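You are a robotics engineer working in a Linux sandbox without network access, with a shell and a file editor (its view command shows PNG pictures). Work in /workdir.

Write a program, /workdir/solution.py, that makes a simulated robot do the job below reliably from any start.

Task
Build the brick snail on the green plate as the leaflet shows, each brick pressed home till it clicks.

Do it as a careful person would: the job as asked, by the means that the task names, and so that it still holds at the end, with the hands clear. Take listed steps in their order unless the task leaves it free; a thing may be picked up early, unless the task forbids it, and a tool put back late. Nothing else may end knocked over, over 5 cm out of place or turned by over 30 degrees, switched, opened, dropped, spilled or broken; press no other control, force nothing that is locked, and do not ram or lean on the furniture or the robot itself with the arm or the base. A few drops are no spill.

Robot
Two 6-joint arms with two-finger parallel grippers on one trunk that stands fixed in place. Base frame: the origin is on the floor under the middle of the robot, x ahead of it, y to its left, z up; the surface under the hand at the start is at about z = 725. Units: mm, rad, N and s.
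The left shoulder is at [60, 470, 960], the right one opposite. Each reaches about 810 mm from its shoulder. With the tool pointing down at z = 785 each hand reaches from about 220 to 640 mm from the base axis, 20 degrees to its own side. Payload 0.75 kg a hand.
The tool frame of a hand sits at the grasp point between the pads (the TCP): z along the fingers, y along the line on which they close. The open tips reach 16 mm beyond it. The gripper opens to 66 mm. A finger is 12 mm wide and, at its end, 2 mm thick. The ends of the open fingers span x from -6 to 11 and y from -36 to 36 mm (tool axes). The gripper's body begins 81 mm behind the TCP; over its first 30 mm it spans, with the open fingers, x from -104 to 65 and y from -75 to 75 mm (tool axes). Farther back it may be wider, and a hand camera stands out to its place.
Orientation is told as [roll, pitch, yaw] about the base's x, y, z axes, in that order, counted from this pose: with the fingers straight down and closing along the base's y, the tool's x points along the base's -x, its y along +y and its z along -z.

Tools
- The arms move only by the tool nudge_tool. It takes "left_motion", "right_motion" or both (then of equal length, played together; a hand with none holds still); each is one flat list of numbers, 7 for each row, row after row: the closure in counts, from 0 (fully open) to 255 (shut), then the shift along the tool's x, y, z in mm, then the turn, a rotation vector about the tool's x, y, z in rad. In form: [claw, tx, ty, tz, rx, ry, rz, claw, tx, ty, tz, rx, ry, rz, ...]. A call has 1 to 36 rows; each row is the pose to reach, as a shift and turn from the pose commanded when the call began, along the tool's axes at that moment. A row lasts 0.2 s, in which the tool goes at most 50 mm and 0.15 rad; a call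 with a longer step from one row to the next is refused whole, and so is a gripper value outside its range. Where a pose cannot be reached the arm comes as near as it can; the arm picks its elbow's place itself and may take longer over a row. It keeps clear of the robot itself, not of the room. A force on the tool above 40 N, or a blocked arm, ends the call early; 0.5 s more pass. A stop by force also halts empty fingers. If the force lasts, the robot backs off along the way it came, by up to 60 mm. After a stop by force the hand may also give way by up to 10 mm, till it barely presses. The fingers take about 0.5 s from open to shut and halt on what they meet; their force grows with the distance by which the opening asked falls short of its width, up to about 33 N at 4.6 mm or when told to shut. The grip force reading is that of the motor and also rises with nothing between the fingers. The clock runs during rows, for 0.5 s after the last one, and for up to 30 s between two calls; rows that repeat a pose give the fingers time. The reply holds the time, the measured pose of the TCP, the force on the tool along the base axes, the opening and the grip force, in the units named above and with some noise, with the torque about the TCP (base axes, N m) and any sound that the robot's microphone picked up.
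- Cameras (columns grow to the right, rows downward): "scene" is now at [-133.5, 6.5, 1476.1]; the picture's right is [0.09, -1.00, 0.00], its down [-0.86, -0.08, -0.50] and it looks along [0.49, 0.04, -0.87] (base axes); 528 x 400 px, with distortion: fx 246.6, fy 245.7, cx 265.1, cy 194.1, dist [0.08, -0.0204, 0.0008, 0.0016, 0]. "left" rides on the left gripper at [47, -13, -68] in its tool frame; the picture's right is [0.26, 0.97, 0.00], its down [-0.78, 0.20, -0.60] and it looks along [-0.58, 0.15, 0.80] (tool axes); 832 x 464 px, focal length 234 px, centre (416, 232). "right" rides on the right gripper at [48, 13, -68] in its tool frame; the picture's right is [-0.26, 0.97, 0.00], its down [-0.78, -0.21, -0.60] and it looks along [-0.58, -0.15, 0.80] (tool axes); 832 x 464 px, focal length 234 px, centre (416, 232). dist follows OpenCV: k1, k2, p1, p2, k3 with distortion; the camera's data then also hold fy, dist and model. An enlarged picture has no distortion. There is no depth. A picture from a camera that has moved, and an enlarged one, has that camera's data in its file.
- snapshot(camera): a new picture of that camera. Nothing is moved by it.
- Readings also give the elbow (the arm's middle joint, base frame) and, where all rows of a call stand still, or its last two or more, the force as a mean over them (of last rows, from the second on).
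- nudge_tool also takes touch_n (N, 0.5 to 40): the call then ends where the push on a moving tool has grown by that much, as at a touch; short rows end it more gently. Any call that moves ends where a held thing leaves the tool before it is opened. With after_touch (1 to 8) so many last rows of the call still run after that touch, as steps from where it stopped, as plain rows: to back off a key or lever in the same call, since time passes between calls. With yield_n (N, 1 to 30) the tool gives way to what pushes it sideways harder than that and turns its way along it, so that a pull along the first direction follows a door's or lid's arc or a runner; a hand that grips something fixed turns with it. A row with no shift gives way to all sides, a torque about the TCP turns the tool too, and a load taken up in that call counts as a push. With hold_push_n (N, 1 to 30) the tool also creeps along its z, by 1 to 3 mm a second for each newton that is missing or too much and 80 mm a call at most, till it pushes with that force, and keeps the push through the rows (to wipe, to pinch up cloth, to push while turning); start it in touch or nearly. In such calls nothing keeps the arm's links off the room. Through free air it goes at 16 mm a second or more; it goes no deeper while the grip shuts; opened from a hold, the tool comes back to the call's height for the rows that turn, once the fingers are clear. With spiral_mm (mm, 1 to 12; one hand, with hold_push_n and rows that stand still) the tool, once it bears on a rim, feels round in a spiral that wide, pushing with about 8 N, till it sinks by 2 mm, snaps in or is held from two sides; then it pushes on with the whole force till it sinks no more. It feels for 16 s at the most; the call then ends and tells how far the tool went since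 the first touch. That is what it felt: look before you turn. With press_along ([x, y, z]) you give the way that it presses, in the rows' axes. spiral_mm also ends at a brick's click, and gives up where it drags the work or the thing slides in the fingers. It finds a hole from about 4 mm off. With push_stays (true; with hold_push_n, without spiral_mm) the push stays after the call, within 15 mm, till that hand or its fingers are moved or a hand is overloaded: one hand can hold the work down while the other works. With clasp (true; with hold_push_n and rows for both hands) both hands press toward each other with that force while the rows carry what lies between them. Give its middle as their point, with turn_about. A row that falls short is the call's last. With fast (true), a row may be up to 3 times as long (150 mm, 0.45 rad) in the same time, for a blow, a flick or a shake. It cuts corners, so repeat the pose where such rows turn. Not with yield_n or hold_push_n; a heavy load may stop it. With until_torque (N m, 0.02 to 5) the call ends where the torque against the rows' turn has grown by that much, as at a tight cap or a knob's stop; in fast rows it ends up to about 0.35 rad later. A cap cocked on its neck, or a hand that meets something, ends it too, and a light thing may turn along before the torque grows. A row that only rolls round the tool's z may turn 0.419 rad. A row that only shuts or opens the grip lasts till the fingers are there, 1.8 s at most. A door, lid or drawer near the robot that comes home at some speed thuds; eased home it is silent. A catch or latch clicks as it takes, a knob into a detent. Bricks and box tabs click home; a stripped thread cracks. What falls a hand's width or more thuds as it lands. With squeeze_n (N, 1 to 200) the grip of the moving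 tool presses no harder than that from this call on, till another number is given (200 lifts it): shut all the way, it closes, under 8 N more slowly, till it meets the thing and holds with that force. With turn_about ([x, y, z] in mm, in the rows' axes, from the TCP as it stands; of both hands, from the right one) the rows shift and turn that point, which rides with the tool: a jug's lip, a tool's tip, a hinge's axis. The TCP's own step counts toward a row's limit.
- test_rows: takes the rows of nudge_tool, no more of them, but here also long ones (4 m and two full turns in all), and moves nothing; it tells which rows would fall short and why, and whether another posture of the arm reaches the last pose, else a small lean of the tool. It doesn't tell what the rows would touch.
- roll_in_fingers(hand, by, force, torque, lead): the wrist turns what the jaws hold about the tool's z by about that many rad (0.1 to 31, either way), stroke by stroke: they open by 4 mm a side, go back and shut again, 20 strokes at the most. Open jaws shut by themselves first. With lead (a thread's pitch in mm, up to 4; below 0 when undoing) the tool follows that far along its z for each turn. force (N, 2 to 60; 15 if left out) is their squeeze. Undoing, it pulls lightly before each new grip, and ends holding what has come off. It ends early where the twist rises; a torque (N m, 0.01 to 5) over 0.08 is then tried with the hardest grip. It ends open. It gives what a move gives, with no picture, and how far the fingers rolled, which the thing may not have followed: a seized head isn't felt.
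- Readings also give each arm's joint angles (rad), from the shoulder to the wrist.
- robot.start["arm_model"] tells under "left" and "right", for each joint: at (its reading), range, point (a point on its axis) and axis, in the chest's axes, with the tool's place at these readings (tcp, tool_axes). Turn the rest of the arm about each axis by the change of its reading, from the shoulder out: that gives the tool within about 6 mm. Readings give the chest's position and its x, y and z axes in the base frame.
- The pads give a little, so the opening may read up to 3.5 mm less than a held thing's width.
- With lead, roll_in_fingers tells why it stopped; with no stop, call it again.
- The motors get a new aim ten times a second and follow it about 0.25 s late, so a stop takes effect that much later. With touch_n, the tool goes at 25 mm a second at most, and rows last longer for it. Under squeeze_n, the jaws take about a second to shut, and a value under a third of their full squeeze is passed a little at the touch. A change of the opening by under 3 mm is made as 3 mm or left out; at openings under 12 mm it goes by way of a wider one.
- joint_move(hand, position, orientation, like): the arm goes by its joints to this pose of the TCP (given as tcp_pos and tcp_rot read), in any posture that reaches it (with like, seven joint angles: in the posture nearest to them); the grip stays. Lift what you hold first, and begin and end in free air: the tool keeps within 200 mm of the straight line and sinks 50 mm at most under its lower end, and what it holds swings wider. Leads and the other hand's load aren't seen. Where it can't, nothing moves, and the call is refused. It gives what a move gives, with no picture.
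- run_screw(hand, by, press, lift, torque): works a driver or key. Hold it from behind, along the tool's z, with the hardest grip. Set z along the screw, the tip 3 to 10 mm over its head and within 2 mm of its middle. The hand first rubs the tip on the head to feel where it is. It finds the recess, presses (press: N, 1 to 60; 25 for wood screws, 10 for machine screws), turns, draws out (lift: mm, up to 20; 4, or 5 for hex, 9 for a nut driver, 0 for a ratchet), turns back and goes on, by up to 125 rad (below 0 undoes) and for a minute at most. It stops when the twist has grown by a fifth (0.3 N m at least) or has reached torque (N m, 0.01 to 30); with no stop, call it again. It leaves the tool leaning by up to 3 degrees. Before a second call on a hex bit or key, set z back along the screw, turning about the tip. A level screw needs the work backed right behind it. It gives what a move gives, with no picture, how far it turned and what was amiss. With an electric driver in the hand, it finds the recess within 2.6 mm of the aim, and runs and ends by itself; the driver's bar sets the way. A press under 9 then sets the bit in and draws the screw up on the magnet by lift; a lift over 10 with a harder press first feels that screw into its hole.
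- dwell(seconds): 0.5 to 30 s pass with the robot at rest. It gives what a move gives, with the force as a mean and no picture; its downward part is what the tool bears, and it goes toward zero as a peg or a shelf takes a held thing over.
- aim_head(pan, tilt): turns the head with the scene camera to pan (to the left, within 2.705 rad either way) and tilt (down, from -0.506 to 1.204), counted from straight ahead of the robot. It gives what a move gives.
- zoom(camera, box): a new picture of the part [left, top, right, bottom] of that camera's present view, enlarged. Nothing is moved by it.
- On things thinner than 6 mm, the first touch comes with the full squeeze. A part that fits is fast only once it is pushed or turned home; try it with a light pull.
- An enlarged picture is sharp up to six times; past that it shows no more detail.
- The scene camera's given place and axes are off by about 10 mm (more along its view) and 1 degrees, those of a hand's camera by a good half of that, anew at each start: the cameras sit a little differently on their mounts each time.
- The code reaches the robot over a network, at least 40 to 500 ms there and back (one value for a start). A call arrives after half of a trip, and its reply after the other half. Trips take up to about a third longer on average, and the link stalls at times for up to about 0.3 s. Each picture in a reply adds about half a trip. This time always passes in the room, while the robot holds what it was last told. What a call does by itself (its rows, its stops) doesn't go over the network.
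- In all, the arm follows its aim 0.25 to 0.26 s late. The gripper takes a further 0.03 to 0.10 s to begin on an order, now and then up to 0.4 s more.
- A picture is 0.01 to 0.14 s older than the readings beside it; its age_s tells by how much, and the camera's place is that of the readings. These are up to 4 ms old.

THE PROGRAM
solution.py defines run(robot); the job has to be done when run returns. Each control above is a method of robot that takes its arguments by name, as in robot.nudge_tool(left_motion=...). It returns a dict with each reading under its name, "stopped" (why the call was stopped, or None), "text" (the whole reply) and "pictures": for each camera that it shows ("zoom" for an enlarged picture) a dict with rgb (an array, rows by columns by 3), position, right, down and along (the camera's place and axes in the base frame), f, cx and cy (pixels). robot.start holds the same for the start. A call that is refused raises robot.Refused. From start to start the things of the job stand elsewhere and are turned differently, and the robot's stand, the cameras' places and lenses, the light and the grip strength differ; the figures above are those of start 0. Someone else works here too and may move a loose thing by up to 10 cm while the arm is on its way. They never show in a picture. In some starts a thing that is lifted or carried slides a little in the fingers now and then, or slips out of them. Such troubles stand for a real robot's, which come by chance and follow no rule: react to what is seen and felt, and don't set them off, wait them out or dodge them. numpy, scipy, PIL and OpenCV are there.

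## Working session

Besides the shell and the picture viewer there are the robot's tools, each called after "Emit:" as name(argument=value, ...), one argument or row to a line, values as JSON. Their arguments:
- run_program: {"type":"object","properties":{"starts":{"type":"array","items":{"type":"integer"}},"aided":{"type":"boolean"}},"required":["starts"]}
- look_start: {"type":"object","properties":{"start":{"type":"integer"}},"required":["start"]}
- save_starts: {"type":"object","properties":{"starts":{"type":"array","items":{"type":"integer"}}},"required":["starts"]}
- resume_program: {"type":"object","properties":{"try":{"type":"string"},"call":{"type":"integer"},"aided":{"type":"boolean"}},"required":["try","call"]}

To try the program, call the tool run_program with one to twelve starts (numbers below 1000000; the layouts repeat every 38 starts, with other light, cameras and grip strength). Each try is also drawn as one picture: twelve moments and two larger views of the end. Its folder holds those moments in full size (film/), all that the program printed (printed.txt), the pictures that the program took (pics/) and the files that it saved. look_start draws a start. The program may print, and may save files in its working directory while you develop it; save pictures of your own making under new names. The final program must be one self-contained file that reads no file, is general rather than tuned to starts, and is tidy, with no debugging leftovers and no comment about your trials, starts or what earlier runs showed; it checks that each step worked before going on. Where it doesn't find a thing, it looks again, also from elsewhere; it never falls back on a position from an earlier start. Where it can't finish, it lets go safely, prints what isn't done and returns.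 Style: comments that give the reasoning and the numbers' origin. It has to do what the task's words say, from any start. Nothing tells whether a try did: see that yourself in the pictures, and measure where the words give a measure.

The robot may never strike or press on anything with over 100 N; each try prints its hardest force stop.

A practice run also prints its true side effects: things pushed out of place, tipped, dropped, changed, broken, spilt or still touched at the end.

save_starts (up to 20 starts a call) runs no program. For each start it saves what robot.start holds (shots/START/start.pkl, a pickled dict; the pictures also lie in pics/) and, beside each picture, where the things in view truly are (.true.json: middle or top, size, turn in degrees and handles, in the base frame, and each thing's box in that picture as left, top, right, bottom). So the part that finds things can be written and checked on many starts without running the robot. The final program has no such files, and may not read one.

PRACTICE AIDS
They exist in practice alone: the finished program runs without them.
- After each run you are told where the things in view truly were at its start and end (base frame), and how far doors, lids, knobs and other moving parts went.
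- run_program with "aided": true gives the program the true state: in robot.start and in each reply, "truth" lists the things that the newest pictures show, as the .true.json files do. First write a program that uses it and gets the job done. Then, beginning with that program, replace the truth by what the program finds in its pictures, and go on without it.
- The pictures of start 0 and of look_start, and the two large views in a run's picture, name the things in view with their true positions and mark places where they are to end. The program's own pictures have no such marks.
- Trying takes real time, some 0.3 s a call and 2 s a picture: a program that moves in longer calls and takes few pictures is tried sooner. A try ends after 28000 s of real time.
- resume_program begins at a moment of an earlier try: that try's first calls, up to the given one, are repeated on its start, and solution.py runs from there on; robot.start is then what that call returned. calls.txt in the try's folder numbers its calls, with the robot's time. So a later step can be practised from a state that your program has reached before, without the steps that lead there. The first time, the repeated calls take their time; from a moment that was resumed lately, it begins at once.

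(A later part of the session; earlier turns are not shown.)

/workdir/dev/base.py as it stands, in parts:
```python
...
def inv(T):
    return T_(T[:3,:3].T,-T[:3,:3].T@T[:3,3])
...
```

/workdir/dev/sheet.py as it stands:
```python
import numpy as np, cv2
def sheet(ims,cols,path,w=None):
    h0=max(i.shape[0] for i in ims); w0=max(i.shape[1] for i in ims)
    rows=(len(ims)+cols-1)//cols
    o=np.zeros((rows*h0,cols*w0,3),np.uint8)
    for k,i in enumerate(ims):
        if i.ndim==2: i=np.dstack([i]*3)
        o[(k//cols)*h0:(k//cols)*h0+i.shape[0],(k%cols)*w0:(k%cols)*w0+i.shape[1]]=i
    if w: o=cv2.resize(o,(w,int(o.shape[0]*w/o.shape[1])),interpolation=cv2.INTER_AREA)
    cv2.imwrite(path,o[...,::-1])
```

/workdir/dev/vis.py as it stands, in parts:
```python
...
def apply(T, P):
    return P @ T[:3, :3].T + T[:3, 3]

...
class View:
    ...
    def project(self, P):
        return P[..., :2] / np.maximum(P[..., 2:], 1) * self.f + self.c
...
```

Emit:
run_program(
  starts=[0,2,3,4,5,6,8,9,10,12,14,16],
  aided=true,
)

```text
start 0: the program ran to its end; ended at 9 s after 36 calls; force stops 0; side effects: none; picture: runs/010_start0/film.png
truly, at the start (base frame, mm): green base plate middle [343.0, -115.0, 730.0], turned -167.0 degrees; yellow two-by-four brick middle [226.0, -302.0, 742.0], turned -80.0 degrees; yellow two-by-four brick middle [267.0, 310.0, 737.0], turned 5.0 degrees; red two-by-four brick middle [356.0, 299.0, 737.0], turned 178.0 degrees; orange two-by-two sloped brick middle [291.0, -343.0, 742.0], turned -83.0 degrees; orange two-by-two sloped brick middle [402.0, 117.0, 742.0], turned -90.0 degrees; red two-by-two building tile middle [285.0, -277.0, 733.0], turned -82.0 degrees; yellow two-by-two brick middle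 [334.0, 114.0, 742.0], turned 96.0 degrees; yellow two-by-two brick middle [235.0, -381.0, 742.0], turned 97.0 degrees; black round brick middle [382.0, 206.0, 742.0], turned -92.0 degrees; black round brick middle [417.0, 202.0, 742.0], turned 36.0 degrees; white brick tray middle [345.0, 147.0, 732.0], turned -88.0 degrees; grey brick tray middle [300.0, -315.0, 732.0], turned -83.0 degrees; brick snail leaflet middle [707.0, -209.0, 858.0], turned -86.0 degrees
truly, at the end (base frame, mm): green base plate middle [343.0, -115.0, 730.0], turned -167.0 degrees; yellow two-by-four brick middle [226.0, -302.0, 742.0], turned -80.0 degrees; yellow two-by-four brick middle [267.0, 310.0, 737.0], turned 5.0 degrees; red two-by-four brick middle [356.0, 299.0, 737.0], turned 178.0 degrees; orange two-by-two sloped brick middle [291.0, -343.0, 742.0], turned -83.0 degrees; orange two-by-two sloped brick middle [402.0, 117.0, 742.0], turned -90.0 degrees; red two-by-two building tile middle [285.0, -277.0, 733.0], turned -82.0 degrees; yellow two-by-two brick middle [334.0, 114.0, 742.0], turned 96.0 degrees; yellow two-by-two brick middle [235.0, -381.0, 742.0], turned 97.0 degrees; black round brick middle [382.0, 206.0, 742.0], turned -92.0 degrees; black round brick middle [417.0, 202.0, 742.0], turned 36.0 degrees; grey brick tray middle [300.0, -315.0, 732.0], turned -83.0 degrees; white brick tray middle [345.0, 147.0, 732.0], turned -88.0 degrees
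ould meet the robot's body; short by 81.0 mm and 0.0 rad; no clear posture reaches the last pose from here; it does with the tool turned by [-0.314,
3.0 765  290:ok 270:ok 250:ok 230:ok 210:ok 190:Xright hand would fall short: row 3 (row 3: the arm would meet the robot's body; short by 61.0 mm and 0.0 rad; no clear posture reaches the last pose from here; it does with the tool turned by [-0.314,

start 2: the program ran to its end; ended at 20 s after 36 calls; force stops 0; side effects: none; picture: runs/010_start2/film.png
truly, at the start (base frame, mm): green base plate middle [446.0, 74.0, 730.0], turned 174.0 degrees; yellow two-by-four brick middle [326.0, -139.0, 742.0], turned -86.0 degrees; yellow two-by-four brick middle [417.0, 460.0, 737.0], turned 6.0 degrees; red two-by-four brick middle [316.0, 448.0, 737.0], turned 177.0 degrees; orange two-by-two sloped brick middle [386.0, -188.0, 742.0], turned -89.0 degrees; orange two-by-two sloped brick middle [547.0, 365.0, 737.0], turned 43.0 degrees; red two-by-two building tile middle [388.0, -121.0, 733.0], turned -88.0 degrees; yellow two-by-two brick middle [384.0, 264.0, 742.0], turned 92.0 degrees; yellow two-by-two brick middle [326.0, -219.0, 742.0], turned 91.0 degrees; black round brick middle [478.0, 436.0, 737.0], turned 91.0 degrees; black round brick middle [314.0, 312.0, 742.0], turned -76.0 degrees; grey brick tray middle [398.0, -160.0, 732.0], turned -89.0 degrees; white brick tray middle [397.0, 296.0, 732.0], turned -92.0 degrees
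truly, at the end (base frame, mm): green base plate middle [446.0, 74.0, 730.0], turned 174.0 degrees; yellow two-by-four brick middle [326.0, -139.0, 742.0], turned -86.0 degrees; yellow two-by-four brick middle [417.0, 460.0, 737.0], turned 6.0 degrees; red two-by-four brick middle [316.0, 448.0, 737.0], turned 177.0 degrees; orange two-by-two sloped brick middle [386.0, -188.0, 742.0], turned -89.0 degrees; orange two-by-two sloped brick middle [547.0, 365.0, 737.0], turned 43.0 degrees; red two-by-two building tile middle [388.0, -121.0, 733.0], turned -88.0 degrees; yellow two-by-two brick middle [384.0, 264.0, 742.0], turned 92.0 degrees; yellow two-by-two brick middle [326.0, -219.0, 742.0], turned 91.0 degrees; black round brick middle [314.0, 312.0, 742.0], turned -76.0 degrees; white brick tray middle [397.0, 296.0, 732.0], turned -92.0 degrees; grey brick tray middle [398.0, -160.0, 732.0], turned -89.0 degrees
ould meet the robot's body; short by 81.0 mm and 0.0 rad; no clear posture reaches the last pose from here; it does with the tool turned by [-0.314,
3.0 765  290:ok 270:ok 250:ok 230:ok 210:ok 190:Xright hand would fall short: row 3 (row 3: the arm would meet the robot's body; short by 61.0 mm and 0.0 rad; no clear posture reaches the last pose from here; it does with the tool turned by [-0.314,

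start 3: the program ran to its end; ended at 10 s after 35 calls; force stops 0; side effects: none; picture: runs/010_start3/film.png
truly, at the start (base frame, mm): green base plate middle [404.0, 14.0, 730.0], turned 154.0 degrees; yellow two-by-four brick middle [317.0, -196.0, 742.0], turned -85.0 degrees; yellow two-by-four brick middle [428.0, 313.0, 742.0], turned 10.0 degrees; red two-by-four brick middle [324.0, 421.0, 737.0], turned -17.0 degrees; orange two-by-two sloped brick middle [379.0, -243.0, 742.0], turned -88.0 degrees; orange two-by-two sloped brick middle [451.0, 211.0, 742.0], turned -96.0 degrees; red two-by-two building tile middle [379.0, -176.0, 733.0], turned -87.0 degrees; yellow two-by-two brick middle [382.0, 216.0, 742.0], turned 89.0 degrees; yellow two-by-two brick middle [319.0, -276.0, 742.0], turned 92.0 degrees; black round brick middle [485.0, 288.0, 742.0], turned -140.0 degrees; black round brick middle [348.0, 310.0, 742.0], turned 8.0 degrees; grey brick tray middle [390.0, -216.0, 732.0], turned -88.0 degrees; white brick tray middle [396.0, 248.0, 732.0], turned -95.0 degrees; brick snail leaflet middle [749.0, 29.0, 858.0], turned -83.0 degrees
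truly, at the end (base frame, mm): green base plate middle [404.0, 14.0, 730.0], turned 154.0 degrees; yellow two-by-four brick middle [317.0, -196.0, 742.0], turned -85.0 degrees; yellow two-by-four brick middle [428.0, 313.0, 742.0], turned 10.0 degrees; red two-by-four brick middle [324.0, 421.0, 737.0], turned -17.0 degrees; orange two-by-two sloped brick middle [379.0, -243.0, 742.0], turned -88.0 degrees; orange two-by-two sloped brick middle [451.0, 211.0, 742.0], turned -96.0 degrees; red two-by-two building tile middle [379.0, -176.0, 733.0], turned -87.0 degrees; yellow two-by-two brick middle [382.0, 216.0, 742.0], turned 89.0 degrees; yellow two-by-two brick middle [319.0, -276.0, 742.0], turned 92.0 degrees; black round brick middle [485.0, 288.0, 742.0], turned -140.0 degrees; black round brick middle [348.0, 310.0, 742.0], turned 8.0 degrees; white brick tray middle [396.0, 248.0, 732.0], turned -95.0 degrees; grey brick tray middle [390.0, -216.0, 732.0], turned -88.0 degrees
ould meet the robot's body; short by 4.0 mm and 0.0 rad; no clear posture reaches the last pose from here; it does with the tool turned by [-0.262, 
3.0 765  290:ok 270:ok 250:ok 230:ok 210:ok 190:Xright hand would fall short: row 3 (row 3: the arm would meet the robot's body; short by 61.0 mm and 0.0 rad; no clear posture reaches the last pose from here; it does with the tool turned by [-0.314,

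start 4: the program ran to its end; ended at 7 s after 35 calls; force stops 0; side effects: none; picture: runs/010_start4/film.png
truly, at the start (base frame, mm): green base plate middle [319.0, 79.0, 730.0], turned 129.0 degrees; yellow two-by-four brick middle [313.0, -147.0, 742.0], turned -78.0 degrees; yellow two-by-four brick middle [426.0, 356.0, 742.0], turned 66.0 degrees; red two-by-four brick middle [301.0, 488.0, 737.0], turned -79.0 degrees; orange two-by-two sloped brick middle [380.0, -187.0, 742.0], turned -81.0 degrees; orange two-by-two sloped brick middle [549.0, 434.0, 737.0], turned 16.0 degrees; red two-by-two building tile middle [372.0, -121.0, 733.0], turned -80.0 degrees; yellow two-by-two brick middle [389.0, 282.0, 742.0], turned 94.0 degrees; yellow two-by-two brick middle [325.0, -227.0, 742.0], turned 99.0 degrees; black round brick middle [269.0, 346.0, 737.0], turned 42.0 degrees; black round brick middle [424.0, 442.0, 737.0], turned -157.0 degrees; white brick tray middle [400.0, 315.0, 732.0], turned -90.0 degrees; grey brick tray middle [388.0, -159.0, 732.0], turned -81.0 degrees; brick snail leaflet middle [739.0, 117.0, 858.0], turned -70.0 degrees
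truly, at the end (base frame, mm): green base plate middle [319.0, 79.0, 730.0], turned 129.0 degrees; yellow two-by-four brick middle [313.0, -147.0, 742.0], turned -78.0 degrees; yellow two-by-four brick middle [426.0, 356.0, 742.0], turned 66.0 degrees; red two-by-four brick middle [301.0, 488.0, 737.0], turned -79.0 degrees; orange two-by-two sloped brick middle [380.0, -187.0, 742.0], turned -81.0 degrees; orange two-by-two sloped brick middle [549.0, 434.0, 737.0], turned 16.0 degrees; red two-by-two building tile middle [372.0, -121.0, 733.0], turned -80.0 degrees; yellow two-by-two brick middle [389.0, 282.0, 742.0], turned 94.0 degrees; yellow two-by-two brick middle [325.0, -227.0, 742.0], turned 99.0 degrees; black round brick middle [269.0, 346.0, 737.0], turned 42.0 degrees; black round brick middle [424.0, 442.0, 737.0], turned -157.0 degrees; white brick tray middle [400.0, 315.0, 732.0], turned -90.0 degrees; grey brick tray middle [388.0, -159.0, 732.0], turned -81.0 degrees
would fall short: row 3 (row 3: the arm would meet the robot's body; short by 22.0 mm and 0.0 rad; another posture of the arm reaches the last pose)
3.0 765  290:ok 270:ok 250:ok 230:ok 210:ok 190:Xright hand would fall short: row 3 (row 3: the arm would meet the robot's body; short by 61.0 mm and 0.0 rad; no clear posture reaches the last pose from here; it does with the tool turned by [-0.314,

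start 5: the program ran to its end; ended at 6 s after 35 calls; force stops 0; side effects: none; picture: runs/010_start5/film.png
truly, at the start (base frame, mm): green base plate middle [429.0, -43.0, 730.0], turned -15.0 degrees; yellow two-by-four brick middle [293.0, -219.0, 742.0], turned -101.0 degrees; yellow two-by-four brick middle [392.0, 272.0, 742.0], turned -88.0 degrees; red two-by-four brick middle [322.0, 394.0, 737.0], turned 49.0 degrees; orange two-by-two sloped brick middle [338.0, -282.0, 742.0], turned -105.0 degrees; orange two-by-two sloped brick middle [543.0, 184.0, 737.0], turned 77.0 degrees; red two-by-two building tile middle [357.0, -218.0, 733.0], turned -103.0 degrees; yellow two-by-two brick middle [387.0, 191.0, 742.0], turned 93.0 degrees; yellow two-by-two brick middle [272.0, -297.0, 742.0], turned 75.0 degrees; black round brick middle [344.0, 237.0, 742.0], turned -88.0 degrees; black round brick middle [425.0, 372.0, 737.0], turned -99.0 degrees; grey brick tray middle [357.0, -259.0, 732.0], turned -105.0 degrees; white brick tray middle [398.0, 223.0, 732.0], turned -91.0 degrees
truly, at the end (base frame, mm): green base plate middle [429.0, -43.0, 730.0], turned -15.0 degrees; yellow two-by-four brick middle [293.0, -219.0, 742.0], turned -101.0 degrees; yellow two-by-four brick middle [392.0, 272.0, 742.0], turned -88.0 degrees; red two-by-four brick middle [322.0, 394.0, 737.0], turned 49.0 degrees; orange two-by-two sloped brick middle [338.0, -282.0, 742.0], turned -105.0 degrees; orange two-by-two sloped brick middle [543.0, 184.0, 737.0], turned 77.0 degrees; red two-by-two building tile middle [357.0, -218.0, 733.0], turned -103.0 degrees; yellow two-by-two brick middle [387.0, 191.0, 742.0], turned 93.0 degrees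; yellow two-by-two brick middle [272.0, -297.0, 742.0], turned 75.0 degrees; black round brick middle [344.0, 237.0, 742.0], turned -88.0 degrees; black round brick middle [425.0, 372.0, 737.0], turned -99.0 degrees; grey brick tray middle [357.0, -259.0, 732.0], turned -105.0 degrees; white brick tray middle [398.0, 223.0, 732.0], turned -91.0 degrees
ould meet the robot's body; short by 16.0 mm and 0.0 rad; no clear posture reaches the last pose from here; it does with the tool turned by [-0.262,
3.0 765  290:ok 270:ok 250:ok 230:ok 210:ok 190:Xright hand would fall short: row 3 (row 3: the arm would meet the robot's body; short by 61.0 mm and 0.0 rad; no clear posture reaches the last pose from here; it does with the tool turned by [-0.314,

start 6: the program ran to its end; ended at 16 s after 36 calls; force stops 0; side effects: none; picture: runs/010_start6/film.png
truly, at the start (base frame, mm): green base plate middle [382.0, -72.0, 730.0], turned 87.0 degrees; yellow two-by-four brick middle [309.0, -314.0, 742.0], turned -67.0 degrees; yellow two-by-four brick middle [319.0, 321.0, 737.0], turned 47.0 degrees; red two-by-four brick middle [406.0, 306.0, 737.0], turned 138.0 degrees; orange two-by-two sloped brick middle [382.0, -341.0, 742.0], turned -70.0 degrees; orange two-by-two sloped brick middle [551.0, 183.0, 737.0], turned 50.0 degrees; red two-by-two building tile middle [362.0, -277.0, 733.0], turned -69.0 degrees; yellow two-by-two brick middle [382.0, 118.0, 742.0], turned 97.0 degrees; yellow two-by-two brick middle [335.0, -390.0, 742.0], turned 109.0 degrees; black round brick middle [445.0, 228.0, 742.0], turned -59.0 degrees; black round brick middle [445.0, 182.0, 742.0], turned 131.0 degrees; white brick tray middle [392.0, 151.0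, 732.0], turned -87.0 degrees; grey brick tray middle [385.0, -311.0, 732.0], turned -70.0 degrees
truly, at the end (base frame, mm): green base plate middle [382.0, -72.0, 730.0], turned 87.0 degrees; yellow two-by-four brick middle [309.0, -314.0, 742.0], turned -67.0 degrees; yellow two-by-four brick middle [319.0, 321.0, 737.0], turned 47.0 degrees; red two-by-four brick middle [406.0, 306.0, 737.0], turned 138.0 degrees; orange two-by-two sloped brick middle [382.0, -341.0, 742.0], turned -70.0 degrees; orange two-by-two sloped brick middle [551.0, 183.0, 737.0], turned 50.0 degrees; red two-by-two building tile middle [362.0, -277.0, 733.0], turned -69.0 degrees; yellow two-by-two brick middle [382.0, 118.0, 742.0], turned 97.0 degrees; yellow two-by-two brick middle [335.0, -390.0, 742.0], turned 109.0 degrees; black round brick middle [445.0, 228.0, 742.0], turned -59.0 degrees; black round brick middle [445.0, 182.0, 742.0], turned 131.0 degrees; grey brick tray middle [385.0, -311.0, 732.0], turned -70.0 degrees; white brick tray middle [392.0, 151.0, 732.0], turned -87.0 degrees
ould meet the robot's body; short by 81.0 mm and 0.0 rad; no clear posture reaches the last pose from here; it does with the tool turned by [-0.314,
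3.0 765  290:ok 270:ok 250:ok 230:ok 210:ok 190:Xright hand would fall short: row 3 (row 3: the arm would meet the robot's body; short by 61.0 mm and 0.0 rad; no clear posture reaches the last pose from here; it does with the tool turned by [-0.314,

start 8: the program ran to its end; ended at 9 s after 36 calls; force stops 0; side effects: none; picture: runs/010_start8/film.png
truly, at the start (base frame, mm): green base plate middle [404.0, -129.0, 730.0], turned -96.0 degrees; yellow two-by-four brick middle [328.0, -343.0, 742.0], turned -87.0 degrees; yellow two-by-four brick middle [480.0, 153.0, 742.0], turned 99.0 degrees; red two-by-four brick middle [405.0, 280.0, 737.0], turned 134.0 degrees; orange two-by-two sloped brick middle [388.0, -392.0, 742.0], turned -90.0 degrees; orange two-by-two sloped brick middle [553.0, 77.0, 737.0], turned 7.0 degrees; red two-by-two building tile middle [390.0, -325.0, 733.0], turned -89.0 degrees; yellow two-by-two brick middle [389.0, 82.0, 742.0], turned 94.0 degrees; yellow two-by-two brick middle [327.0, -423.0, 742.0], turned 90.0 degrees; black round brick middle [273.0, 228.0, 737.0], turned -47.0 degrees; black round brick middle [315.0, 279.0, 737.0], turned 175.0 degrees; grey brick tray middle [400.0, -365.0, 732.0], turned -90.0 degrees; white brick tray middle [400.0, 115.0, 732.0], turned -90.0 degrees
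truly, at the end (base frame, mm): green base plate middle [404.0, -129.0, 730.0], turned -96.0 degrees; yellow two-by-four brick middle [328.0, -343.0, 742.0], turned -87.0 degrees; yellow two-by-four brick middle [480.0, 153.0, 742.0], turned 99.0 degrees; red two-by-four brick middle [405.0, 280.0, 737.0], turned 134.0 degrees; orange two-by-two sloped brick middle [388.0, -392.0, 742.0], turned -90.0 degrees; orange two-by-two sloped brick middle [553.0, 77.0, 737.0], turned 7.0 degrees; red two-by-two building tile middle [390.0, -325.0, 733.0], turned -89.0 degrees; yellow two-by-two brick middle [389.0, 82.0, 742.0], turned 94.0 degrees; yellow two-by-two brick middle [327.0, -423.0, 742.0], turned 90.0 degrees; black round brick middle [273.0, 228.0, 737.0], turned -47.0 degrees; black round brick middle [315.0, 279.0, 737.0], turned 175.0 degrees; grey brick tray middle [400.0, -365.0, 732.0], turned -90.0 degrees
ould meet the robot's body; short by 81.0 mm and 0.0 rad; no clear posture reaches the last pose from here; it does with the tool turned by [-0.314,
3.0 765  290:ok 270:ok 250:ok 230:ok 210:ok 190:Xright hand would fall short: row 3 (row 3: the arm would meet the robot's body; short by 62.0 mm and 0.0 rad; no clear posture reaches the last pose from here; it does with the tool turned by [-0.314,

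start 9: the program ran to its end; ended at 12 s after 35 calls; force stops 0; side effects: none; picture: runs/010_start9/film.png
truly, at the start (base frame, mm): green base plate middle [436.0, 107.0, 730.0], turned -32.0 degrees; yellow two-by-four brick middle [314.0, -158.0, 742.0], turned -80.0 degrees; yellow two-by-four brick middle [434.0, 343.0, 742.0], turned -172.0 degrees; red two-by-four brick middle [349.0, 482.0, 737.0], turned 165.0 degrees; orange two-by-two sloped brick middle [380.0, -199.0, 742.0], turned -83.0 degrees; orange two-by-two sloped brick middle [487.0, 253.0, 742.0], turned 75.0 degrees; red two-by-two building tile middle [374.0, -132.0, 733.0], turned -81.0 degrees; yellow two-by-two brick middle [389.0, 282.0, 742.0], turned 94.0 degrees; yellow two-by-two brick middle [324.0, -237.0, 742.0], turned 97.0 degrees; black round brick middle [272.0, 445.0, 737.0], turned -17.0 degrees; black round brick middle [366.0, 367.0, 742.0], turned 65.0 degrees; white brick tray middle [400.0, 315.0, 732.0], turned -90.0 degrees; grey brick tray middle [389.0, -171.0, 732.0], turned -83.0 degrees; brick snail leaflet middle [743.0, 14.0, 858.0], turned -105.0 degrees
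truly, at the end (base frame, mm): green base plate middle [436.0, 107.0, 730.0], turned -32.0 degrees; yellow two-by-four brick middle [314.0, -158.0, 742.0], turned -80.0 degrees; yellow two-by-four brick middle [434.0, 343.0, 742.0], turned -172.0 degrees; red two-by-four brick middle [349.0, 482.0, 737.0], turned 165.0 degrees; orange two-by-two sloped brick middle [380.0, -199.0, 742.0], turned -83.0 degrees; orange two-by-two sloped brick middle [487.0, 253.0, 742.0], turned 75.0 degrees; red two-by-two building tile middle [374.0, -132.0, 733.0], turned -81.0 degrees; yellow two-by-two brick middle [389.0, 282.0, 742.0], turned 94.0 degrees; yellow two-by-two brick middle [324.0, -237.0, 742.0], turned 97.0 degrees; black round brick middle [272.0, 445.0, 737.0], turned -17.0 degrees; black round brick middle [366.0, 367.0, 742.0], turned 65.0 degrees; white brick tray middle [400.0, 315.0, 732.0], turned -90.0 degrees; grey brick tray middle [389.0, -171.0, 732.0], turned -83.0 degrees
 would fall short: row 3 (row 3: the arm would meet the robot's body; short by 5.0 mm and 0.0 rad; another posture of the arm reaches the last pose)
3.0 765  290:ok 270:ok 250:ok 230:ok 210:ok 190:Xright hand would fall short: row 3 (row 3: the arm would meet the robot's body; short by 61.0 mm and 0.0 rad; no clear posture reaches the last pose from here; it does with the tool turned by [-0.314,

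start 10: the program ran to its end; ended at 10 s after 35 calls; force stops 0; side effects: none; picture: runs/010_start10/film.png
truly, at the start (base frame, mm): green base plate middle [354.0, 60.0, 730.0], turned -169.0 degrees; yellow two-by-four brick middle [285.0, -223.0, 742.0], turned -70.0 degrees; yellow two-by-four brick middle [393.0, 314.0, 742.0], turned -87.0 degrees; red two-by-four brick middle [465.0, 410.0, 737.0], turned 97.0 degrees; orange two-by-two sloped brick middle [357.0, -253.0, 742.0], turned -73.0 degrees; orange two-by-two sloped brick middle [475.0, 190.0, 742.0], turned -3.0 degrees; red two-by-two building tile middle [340.0, -188.0, 733.0], turned -72.0 degrees; yellow two-by-two brick middle [389.0, 232.0, 742.0], turned 94.0 degrees; yellow two-by-two brick middle [308.0, -300.0, 742.0], turned 107.0 degrees; black round brick middle [483.0, 313.0, 742.0], turned -50.0 degrees; black round brick middle [338.0, 275.0, 742.0], turned 157.0 degrees; grey brick tray middle [361.0, -224.0, 732.0], turned -73.0 degrees; white brick tray middle [400.0, 265.0, 732.0], turned -90.0 degrees
truly, at the end (base frame, mm): green base plate middle [354.0, 60.0, 730.0], turned -169.0 degrees; yellow two-by-four brick middle [285.0, -223.0, 742.0], turned -70.0 degrees; yellow two-by-four brick middle [393.0, 314.0, 742.0], turned -87.0 degrees; red two-by-four brick middle [465.0, 410.0, 737.0], turned 97.0 degrees; orange two-by-two sloped brick middle [357.0, -253.0, 742.0], turned -73.0 degrees; orange two-by-two sloped brick middle [475.0, 190.0, 742.0], turned -3.0 degrees; red two-by-two building tile middle [340.0, -188.0, 733.0], turned -72.0 degrees; yellow two-by-two brick middle [389.0, 232.0, 742.0], turned 94.0 degrees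; yellow two-by-two brick middle [308.0, -300.0, 742.0], turned 107.0 degrees; black round brick middle [483.0, 313.0, 742.0], turned -50.0 degrees; black round brick middle [338.0, 275.0, 742.0], turned 157.0 degrees; white brick tray middle [400.0, 265.0, 732.0], turned -90.0 degrees; grey brick tray middle [361.0, -224.0, 732.0], turned -73.0 degrees
ould meet the robot's body; short by 17.0 mm and 0.0 rad; no clear posture reaches the last pose from here; it does with the tool turned by [-0.157,
3.0 765  290:ok 270:ok 250:ok 230:ok 210:ok 190:Xright hand would fall short: row 3 (row 3: the arm would meet the robot's body; short by 61.0 mm and 0.0 rad; no clear posture reaches the last pose from here; it does with the tool turned by [-0.314,

start 12: the program ran to its end; ended at 15 s after 36 calls; force stops 0; side effects: none; picture: runs/010_start12/film.png
truly, at the start (base frame, mm): green base plate middle [452.0, -101.0, 730.0], turned -36.0 degrees; yellow two-by-four brick middle [303.0, -341.0, 742.0], turned -86.0 degrees; yellow two-by-four brick middle [353.0, 270.0, 737.0], turned -40.0 degrees; red two-by-four brick middle [458.0, 260.0, 737.0], turned -3.0 degrees; orange two-by-two sloped brick middle [363.0, -390.0, 742.0], turned -90.0 degrees; orange two-by-two sloped brick middle [461.0, 58.0, 742.0], turned 37.0 degrees; red two-by-two building tile middle [365.0, -323.0, 733.0], turned -88.0 degrees; yellow two-by-two brick middle [389.0, 82.0, 742.0], turned 94.0 degrees; yellow two-by-two brick middle [303.0, -421.0, 742.0], turned 90.0 degrees; black round brick middle [273.0, 121.0, 737.0], turned 72.0 degrees; black round brick middle [289.0, 266.0, 737.0], turned -101.0 degrees; grey brick tray middle [375.0, -363.0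, 732.0], turned -90.0 degrees; white brick tray middle [400.0, 115.0, 732.0], turned -90.0 degrees; brick snail leaflet middle [705.0, -145.0, 858.0], turned -97.0 degrees
truly, at the end (base frame, mm): green base plate middle [452.0, -101.0, 730.0], turned -36.0 degrees; yellow two-by-four brick middle [303.0, -341.0, 742.0], turned -86.0 degrees; yellow two-by-four brick middle [353.0, 270.0, 737.0], turned -40.0 degrees; red two-by-four brick middle [458.0, 260.0, 737.0], turned -3.0 degrees; orange two-by-two sloped brick middle [363.0, -390.0, 742.0], turned -90.0 degrees; orange two-by-two sloped brick middle [461.0, 58.0, 742.0], turned 37.0 degrees; red two-by-two building tile middle [365.0, -323.0, 733.0], turned -88.0 degrees; yellow two-by-two brick middle [389.0, 82.0, 742.0], turned 94.0 degrees; yellow two-by-two brick middle [303.0, -421.0, 742.0], turned 90.0 degrees; black round brick middle [273.0, 121.0, 737.0], turned 72.0 degrees; black round brick middle [289.0, 266.0, 737.0], turned -101.0 degrees; grey brick tray middle [375.0, -363.0, 732.0], turned -90.0 degrees
ould meet the robot's body; short by 81.0 mm and 0.0 rad; no clear posture reaches the last pose from here; it does with the tool turned by [-0.314,
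3.0 765  290:ok 270:ok 250:ok 230:ok 210:ok 190:Xright hand would fall short: row 3 (row 3: the arm would meet the robot's body; short by 61.0 mm and 0.0 rad; no clear posture reaches the last pose from here; it does with the tool turned by [-0.314,

start 14: the program ran to its end; ended at 11 s after 36 calls; force stops 0; side effects: none; picture: runs/010_start14/film.png
truly, at the start (base frame, mm): green base plate middle [377.0, 34.0, 730.0], turned 100.0 degrees; yellow two-by-four brick middle [333.0, -188.0, 742.0], turned -85.0 degrees; yellow two-by-four brick middle [347.0, 289.0, 742.0], turned -57.0 degrees; red two-by-four brick middle [475.0, 283.0, 742.0], turned 111.0 degrees; orange two-by-two sloped brick middle [394.0, -236.0, 742.0], turned -88.0 degrees; orange two-by-two sloped brick middle [627.0, 295.0, 737.0], turned 134.0 degrees; red two-by-two building tile middle [395.0, -169.0, 733.0], turned -87.0 degrees; yellow two-by-two brick middle [383.0, 214.0, 742.0], turned 95.0 degrees; yellow two-by-two brick middle [335.0, -268.0, 742.0], turned 91.0 degrees; black round brick middle [275.0, 443.0, 737.0], turned -135.0 degrees; black round brick middle [384.0, 381.0, 737.0], turned -38.0 degrees; grey brick tray middle [406.0, -208.0, 732.0], turned -88.0 degrees; white brick tray middle [394.0, 247.0, 732.0], turned -89.0 degrees; brick snail leaflet middle [740.0, -56.0, 858.0], turned -110.0 degrees
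truly, at the end (base frame, mm): green base plate middle [377.0, 34.0, 730.0], turned 100.0 degrees; yellow two-by-four brick middle [333.0, -188.0, 742.0], turned -85.0 degrees; yellow two-by-four brick middle [347.0, 289.0, 742.0], turned -57.0 degrees; red two-by-four brick middle [475.0, 283.0, 742.0], turned 111.0 degrees; orange two-by-two sloped brick middle [394.0, -236.0, 742.0], turned -88.0 degrees; orange two-by-two sloped brick middle [627.0, 295.0, 737.0], turned 134.0 degrees; red two-by-two building tile middle [395.0, -169.0, 733.0], turned -87.0 degrees; yellow two-by-two brick middle [383.0, 214.0, 742.0], turned 95.0 degrees; yellow two-by-two brick middle [335.0, -268.0, 742.0], turned 91.0 degrees; black round brick middle [275.0, 443.0, 737.0], turned -135.0 degrees; black round brick middle [384.0, 381.0, 737.0], turned -38.0 degrees; white brick tray middle [394.0, 247.0, 732.0], turned -89.0 degrees; grey brick tray middle [406.0, -208.0, 732.0], turned -88.0 degrees
ould meet the robot's body; short by 80.0 mm and 0.0 rad; no clear posture reaches the last pose from here; it does with the tool turned by [-0.314,
3.0 765  290:ok 270:ok 250:ok 230:ok 210:ok 190:Xright hand would fall short: row 3 (row 3: the arm would meet the robot's body; short by 59.0 mm and 0.0 rad; no clear posture reaches the last pose from here; it does with the tool turned by [-0.314,

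start 16: the program ran to its end; ended at 18 s after 35 calls; force stops 0; side effects: none; picture: runs/010_start16/film.png
truly, at the start (base frame, mm): green base plate middle [432.0, 72.0, 730.0], turned -123.0 degrees; yellow two-by-four brick middle [302.0, -144.0, 742.0], turned -83.0 degrees; yellow two-by-four brick middle [469.0, 367.0, 742.0], turned 128.0 degrees; red two-by-four brick middle [474.0, 460.0, 737.0], turned 64.0 degrees; orange two-by-two sloped brick middle [365.0, -189.0, 742.0], turned -86.0 degrees; orange two-by-two sloped brick middle [420.0, 231.0, 742.0], turned 179.0 degrees; red two-by-two building tile middle [362.0, -122.0, 733.0], turned -84.0 degrees; yellow two-by-two brick middle [389.0, 282.0, 742.0], turned 94.0 degrees; yellow two-by-two brick middle [307.0, -224.0, 742.0], turned 94.0 degrees; black round brick middle [320.0, 467.0, 737.0], turned -128.0 degrees; black round brick middle [405.0, 361.0, 742.0], turned -107.0 degrees; grey brick tray middle [375.0, -161.0, 732.0], turned -86.0 degrees; white brick tray middle [400.0, 315.0, 732.0], turned -90.0 degrees; brick snail leaflet middle [717.0, -17.0, 858.0], turned -96.0 degrees
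truly, at the end (base frame, mm): green base plate middle [432.0, 72.0, 730.0], turned -123.0 degrees; yellow two-by-four brick middle [302.0, -144.0, 742.0], turned -83.0 degrees; yellow two-by-four brick middle [469.0, 367.0, 742.0], turned 128.0 degrees; red two-by-four brick middle [474.0, 460.0, 737.0], turned 64.0 degrees; orange two-by-two sloped brick middle [365.0, -189.0, 742.0], turned -86.0 degrees; orange two-by-two sloped brick middle [420.0, 231.0, 742.0], turned 179.0 degrees; red two-by-two building tile middle [362.0, -122.0, 733.0], turned -84.0 degrees; yellow two-by-two brick middle [389.0, 282.0, 742.0], turned 94.0 degrees; yellow two-by-two brick middle [307.0, -224.0, 742.0], turned 94.0 degrees; black round brick middle [320.0, 467.0, 737.0], turned -128.0 degrees; black round brick middle [405.0, 361.0, 742.0], turned -107.0 degrees; white brick tray middle [400.0, 315.0, 732.0], turned -90.0 degrees; grey brick tray middle [375.0, -161.0, 732.0], turned -86.0 degrees
ould meet the robot's body; short by 16.0 mm and 0.0 rad; no clear posture reaches the last pose from here; it does with the tool turned by [-0.262,
3.0 765  290:ok 270:ok 250:ok 230:ok 210:ok 190:Xright hand would fall short: row 3 (row 3: the arm would meet the robot's body; short by 61.0 mm and 0.0 rad; no clear posture reaches the last pose from here; it does with the tool turned by [-0.314,
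```

```bash
cd /workdir; cat runs/010_start0/printed.txt | cut -c1-300
```

```text
0 745  290:ok 270:ok 250:ok 230:Xright hand would fall short: row 3 (row 3: the arm would meet the robot's body; short by 15.0 mm and 0.0 rad; no clear posture reaches the last pose from here; it does with the tool turned by [-0.192,
0 765  290:ok 270:ok 250:ok 230:ok 210:ok 190:Xright hand would fall short: row 3 (row 3: the arm would meet the robot's body; short by 52.0 mm and 0.0 rad; no clear posture reaches the last pose from here; it does with the tool turned by [0.0, 0.
1.57 745  290:ok 270:ok 250:ok 230:Xright hand would fall short: row 3 (row 3: the arm would meet the robot's body; short by 42.0 mm and 0.0 rad; no clear posture reaches the last pose from here; it does with the tool turned by [0.0, 0.
1.57 765  290:ok 270:ok 250:ok 230:Xright hand would fall short: row 3 (row 3: the arm would meet the robot's body; short by 24.0 mm and 0.0 rad; no clear posture reaches the last pose from here; it does with the tool turned by [-0.192,
3.0 745  290:ok 270:ok 250:ok 230:ok 210:ok 190:Xright hand would fall short: row 3 (row 3: the arm would meet the robot's body; short by 81.0 mm and 0.0 rad; no clear posture reaches the last pose from here; it does with the tool turned by [-0.314,
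3.0 765  290:ok 270:ok 250:ok 230:ok 210:ok 190:Xright hand would fall short: row 3 (row 3: the arm would meet the robot's body; short by 61.0 mm and 0.0 rad; no clear posture reaches the last pose from here; it does with the tool turned by [-0.314,
                                                                                                                                                                                                                                                                                                            
```

```bash
cd /workdir; cat > dev/t8.py <<'EOF'
import sys,glob; sys.path.insert(0,'/workdir/dev')
from base import *
from vis import *
from sheet import sheet
def load(s):
    L=pickle.load(open(glob.glob(f'/workdir/runs/010_start{s}/log.pkl')[0],'rb'))
    P=[e for e in L if e['kind']=='pic']
    return P[0],[View(e['pic']) for e in P[1:]]
def mosaic(views,z=735):
    X,Y=np.meshgrid(np.arange(720,160,-1.),np.arange(620,-620,-1.),indexing='ij')
    out=np.zeros(X.shape+(3,),np.uint8); best=np.zeros(X.shape)
    for v in views:
        uv=v.project(apply(inv(v.T),np.dstack([X,Y,0*X+z]))).astype(np.float32)
        m=np.minimum(uv,v.size-1-uv).min(2)
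        im=cv2.remap(v.rgb,uv[...,0],uv[...,1],cv2.INTER_LINEAR)
        out[m>best]=im[m>best]; best=np.maximum(best,m)
    return out
if __name__=='__main__':
    sheet([mosaic(load(s)[1]) for s in (0,2,3,4,5,6,8,9,10,12,14,16)],3,'/workdir/pics/a.png',2000)
EOF
python3 dev/t8.py
```

```text
(no output)
```

View /workdir/pics/a.png

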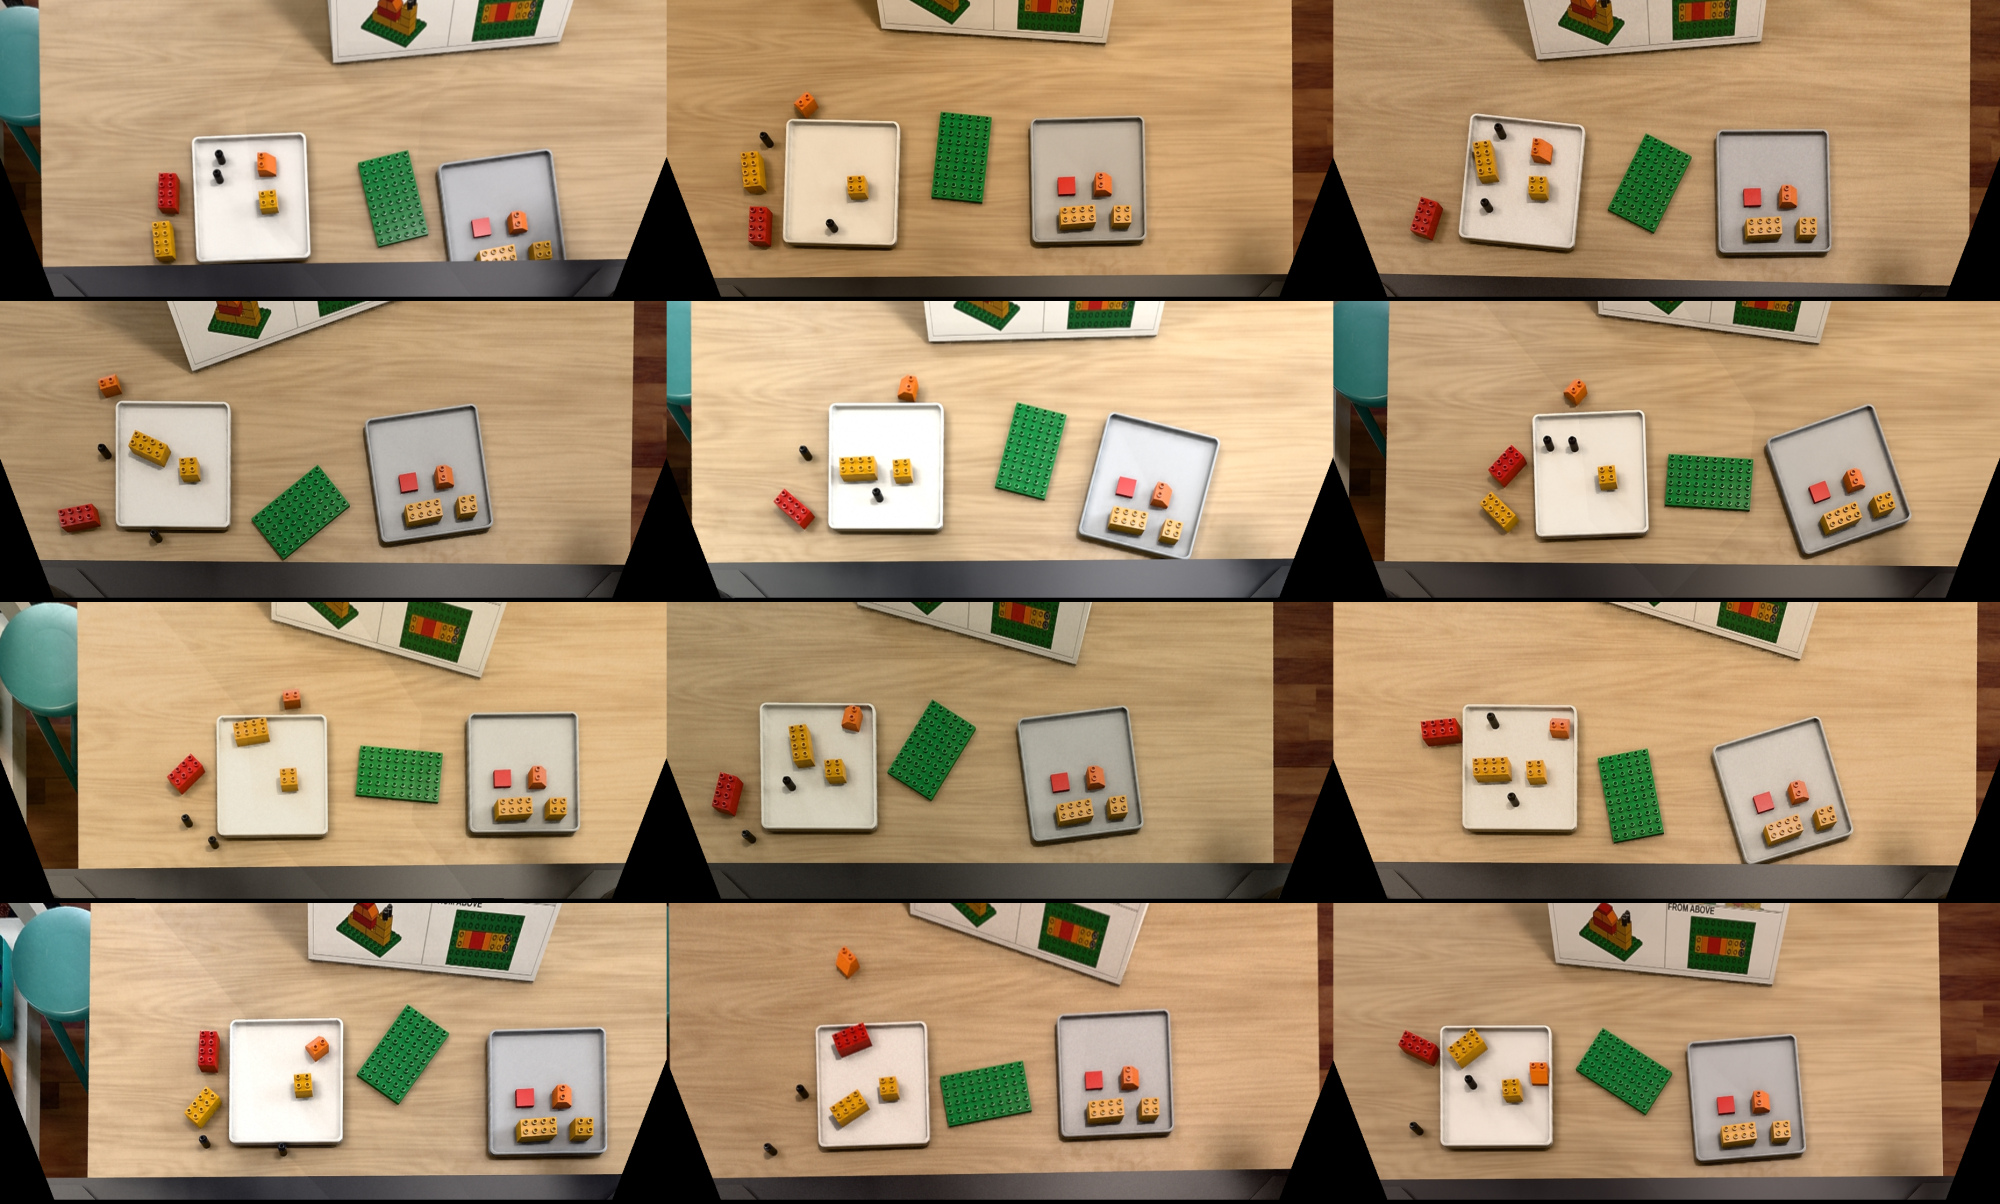

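```bash
cd /workdir; cat > dev/t9.py <<'EOF'
from t8 import *
import json
np.set_printoptions(suppress=True,linewidth=220,precision=2)
ims=[]
for s in (0,2,3,4,5,6,8,9,10,12,14,16):
    m=mosaic(load(s)[1]); c=cv2.GaussianBlur(m.astype(np.float32),(0,0),0.8)
    med=np.median(c[100:450,150:1100].reshape(-1,3),0)
    r,g,b=c[...,0],c[...,1],c[...,2]
    sat=(r-b)/(r+10); sm=(med[0]-med[2])/(med[0]+10)
    print(s,med,round(sm,2),np.percentile(sat[100:450,150:1100],[50,90,97]))
    n=c/med; 
    u=np.log((c[...,2]+8)/(c[...,0]+8))-np.log((med[2]+8)/(med[0]+8)); w=np.log((c[...,1]+8)/(c[...,0]+8))-np.log((med[1]+8)/(med[0]+8))
    o=np.zeros_like(m); col=(u<-0.3)|(w<-0.25)
    o[col&(w>-0.22)]=(255,255,0); o[col&(w<=-0.22)&(u<w*1.15)]=(255,128,0); o[col&(w<=-0.22)&(u>=w*1.15)]=(255,0,60); o[w>0.3]=(0,255,0); o[(n.max(2)<0.3)]=(0,0,255)
    ims.append(o)
sheet(ims,3,'/workdir/pics/a.png',2000)
for s in range(20):
    t=json.load(open(glob.glob(f'/workdir/shots/{s}/pics/*scene.true.json')[0])); t=t if isinstance(t,list) else t['things']
    tr=[x for x in t if 'white' in x['name']][0]; out=[]
    for x in t:
        if x['name'] not in KIND or x['centre'][1]<0: continue
        k=KIND[x['name']][0]; a=np.radians(x['yaw']); hw=7.5 if k=='round' else 15.8
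        angs={'long':[0],'slope':[0],'square':[0,np.pi/2],'round':np.arange(8)*np.pi/8}[k]; best=-1e9
        for d in angs:
            P=np.array([[u,sg*hw,0] for u in (-5,5) for sg in (-1,1)])@Rz(a+d).T+x['centre']
            Q=np.abs((P-tr['centre'])@Rz(np.radians(tr['yaw'])))[:,:2]-np.array(tr['size'][:2])/2
            e=Q.max(1); gap=e.min() if x['foot_top_z'][0]<728 else (-e).min()
            best=max(best,gap)
        if best<30: out.append((k,'table' if x['foot_top_z'][0]<728 else 'tray',round(best)))
    print(s,tr['size'],out)
EOF
cd dev; python3 t9.py
```

```text
0 [198.18 168.58 132.34] 0.32 [0.32 0.35 0.45]
2 [194.31 153.91 104.38] 0.44 [0.44 0.5  0.76]
3 [185.2  148.53 106.98] 0.4 [0.4  0.44 0.73]
4 [181.68 152.21 114.19] 0.35 [0.35 0.39 0.66]
5 [235.79 204.42 162.66] 0.3 [0.3  0.33 0.58]
6 [193.99 158.7  116.01] 0.38 [0.38 0.43 0.73]
8 [214.94 179.4  130.32] 0.38 [0.38 0.42 0.69]
9 [173.82 146.67 104.86] 0.38 [0.38 0.42 0.65]
10 [211.86 170.96 123.24] 0.4 [0.4  0.43 0.69]
12 [205.4  176.97 140.65] 0.3 [0.31 0.36 0.73]
14 [195.78 156.14 115.87] 0.39 [0.39 0.43 0.7 ]
16 [189.34 154.68 115.7 ] 0.37 [0.38 0.41 0.68]
0 [210.0, 230.0, 14.0] []
1 [210.0, 230.0, 14.0] []
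2 [210.0, 230.0, 14.0] [('long', 'table', 28), ('slope', 'table', 18), ('round', 'tray', 26)]
3 [210.0, 230.0, 14.0] [('long', 'tray', 21), ('round', 'tray', 25)]
4 [210.0, 230.0, 14.0] [('slope', 'table', 28), ('round', 'table', 11), ('round', 'table', 17)]
5 [210.0, 230.0, 14.0] [('slope', 'table', 14)]
6 [210.0, 230.0, 14.0] [('round', 'tray', 25)]
7 [210.0, 230.0, 14.0] [('slope', 'table', 20), ('round', 'tray', 26), ('round', 'table', 29)]
8 [210.0, 230.0, 14.0] [('long', 'tray', 19), ('round', 'table', 11)]
9 [210.0, 230.0, 14.0] [('slope', 'tray', 11), ('round', 'table', 20)]
10 [210.0, 230.0, 14.0] [('slope', 'tray', 14), ('round', 'tray', 26)]
11 [210.0, 230.0, 14.0] [('long', 'tray', 26), ('slope', 'table', 18)]
12 [210.0, 230.0, 14.0] [('long', 'table', 24), ('round', 'table', 6)]
13 [210.0, 230.0, 14.0] [('slope', 'tray', 14), ('round', 'tray', 21)]
14 [210.0, 230.0, 14.0] [('long', 'tray', 17), ('round', 'table', 23)]
15 [210.0, 230.0, 14.0] [('slope', 'table', 6)]
16 [210.0, 230.0, 14.0] [('long', 'table', 29), ('slope', 'tray', 5)]
17 [210.0, 230.0, 14.0] [('long', 'tray', 12), ('slope', 'table', 16), ('round', 'tray', 16)]
18 [210.0, 230.0, 14.0] [('round', 'table', 3)]
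19 [210.0, 230.0, 14.0] [('long', 'tray', 22)]
```

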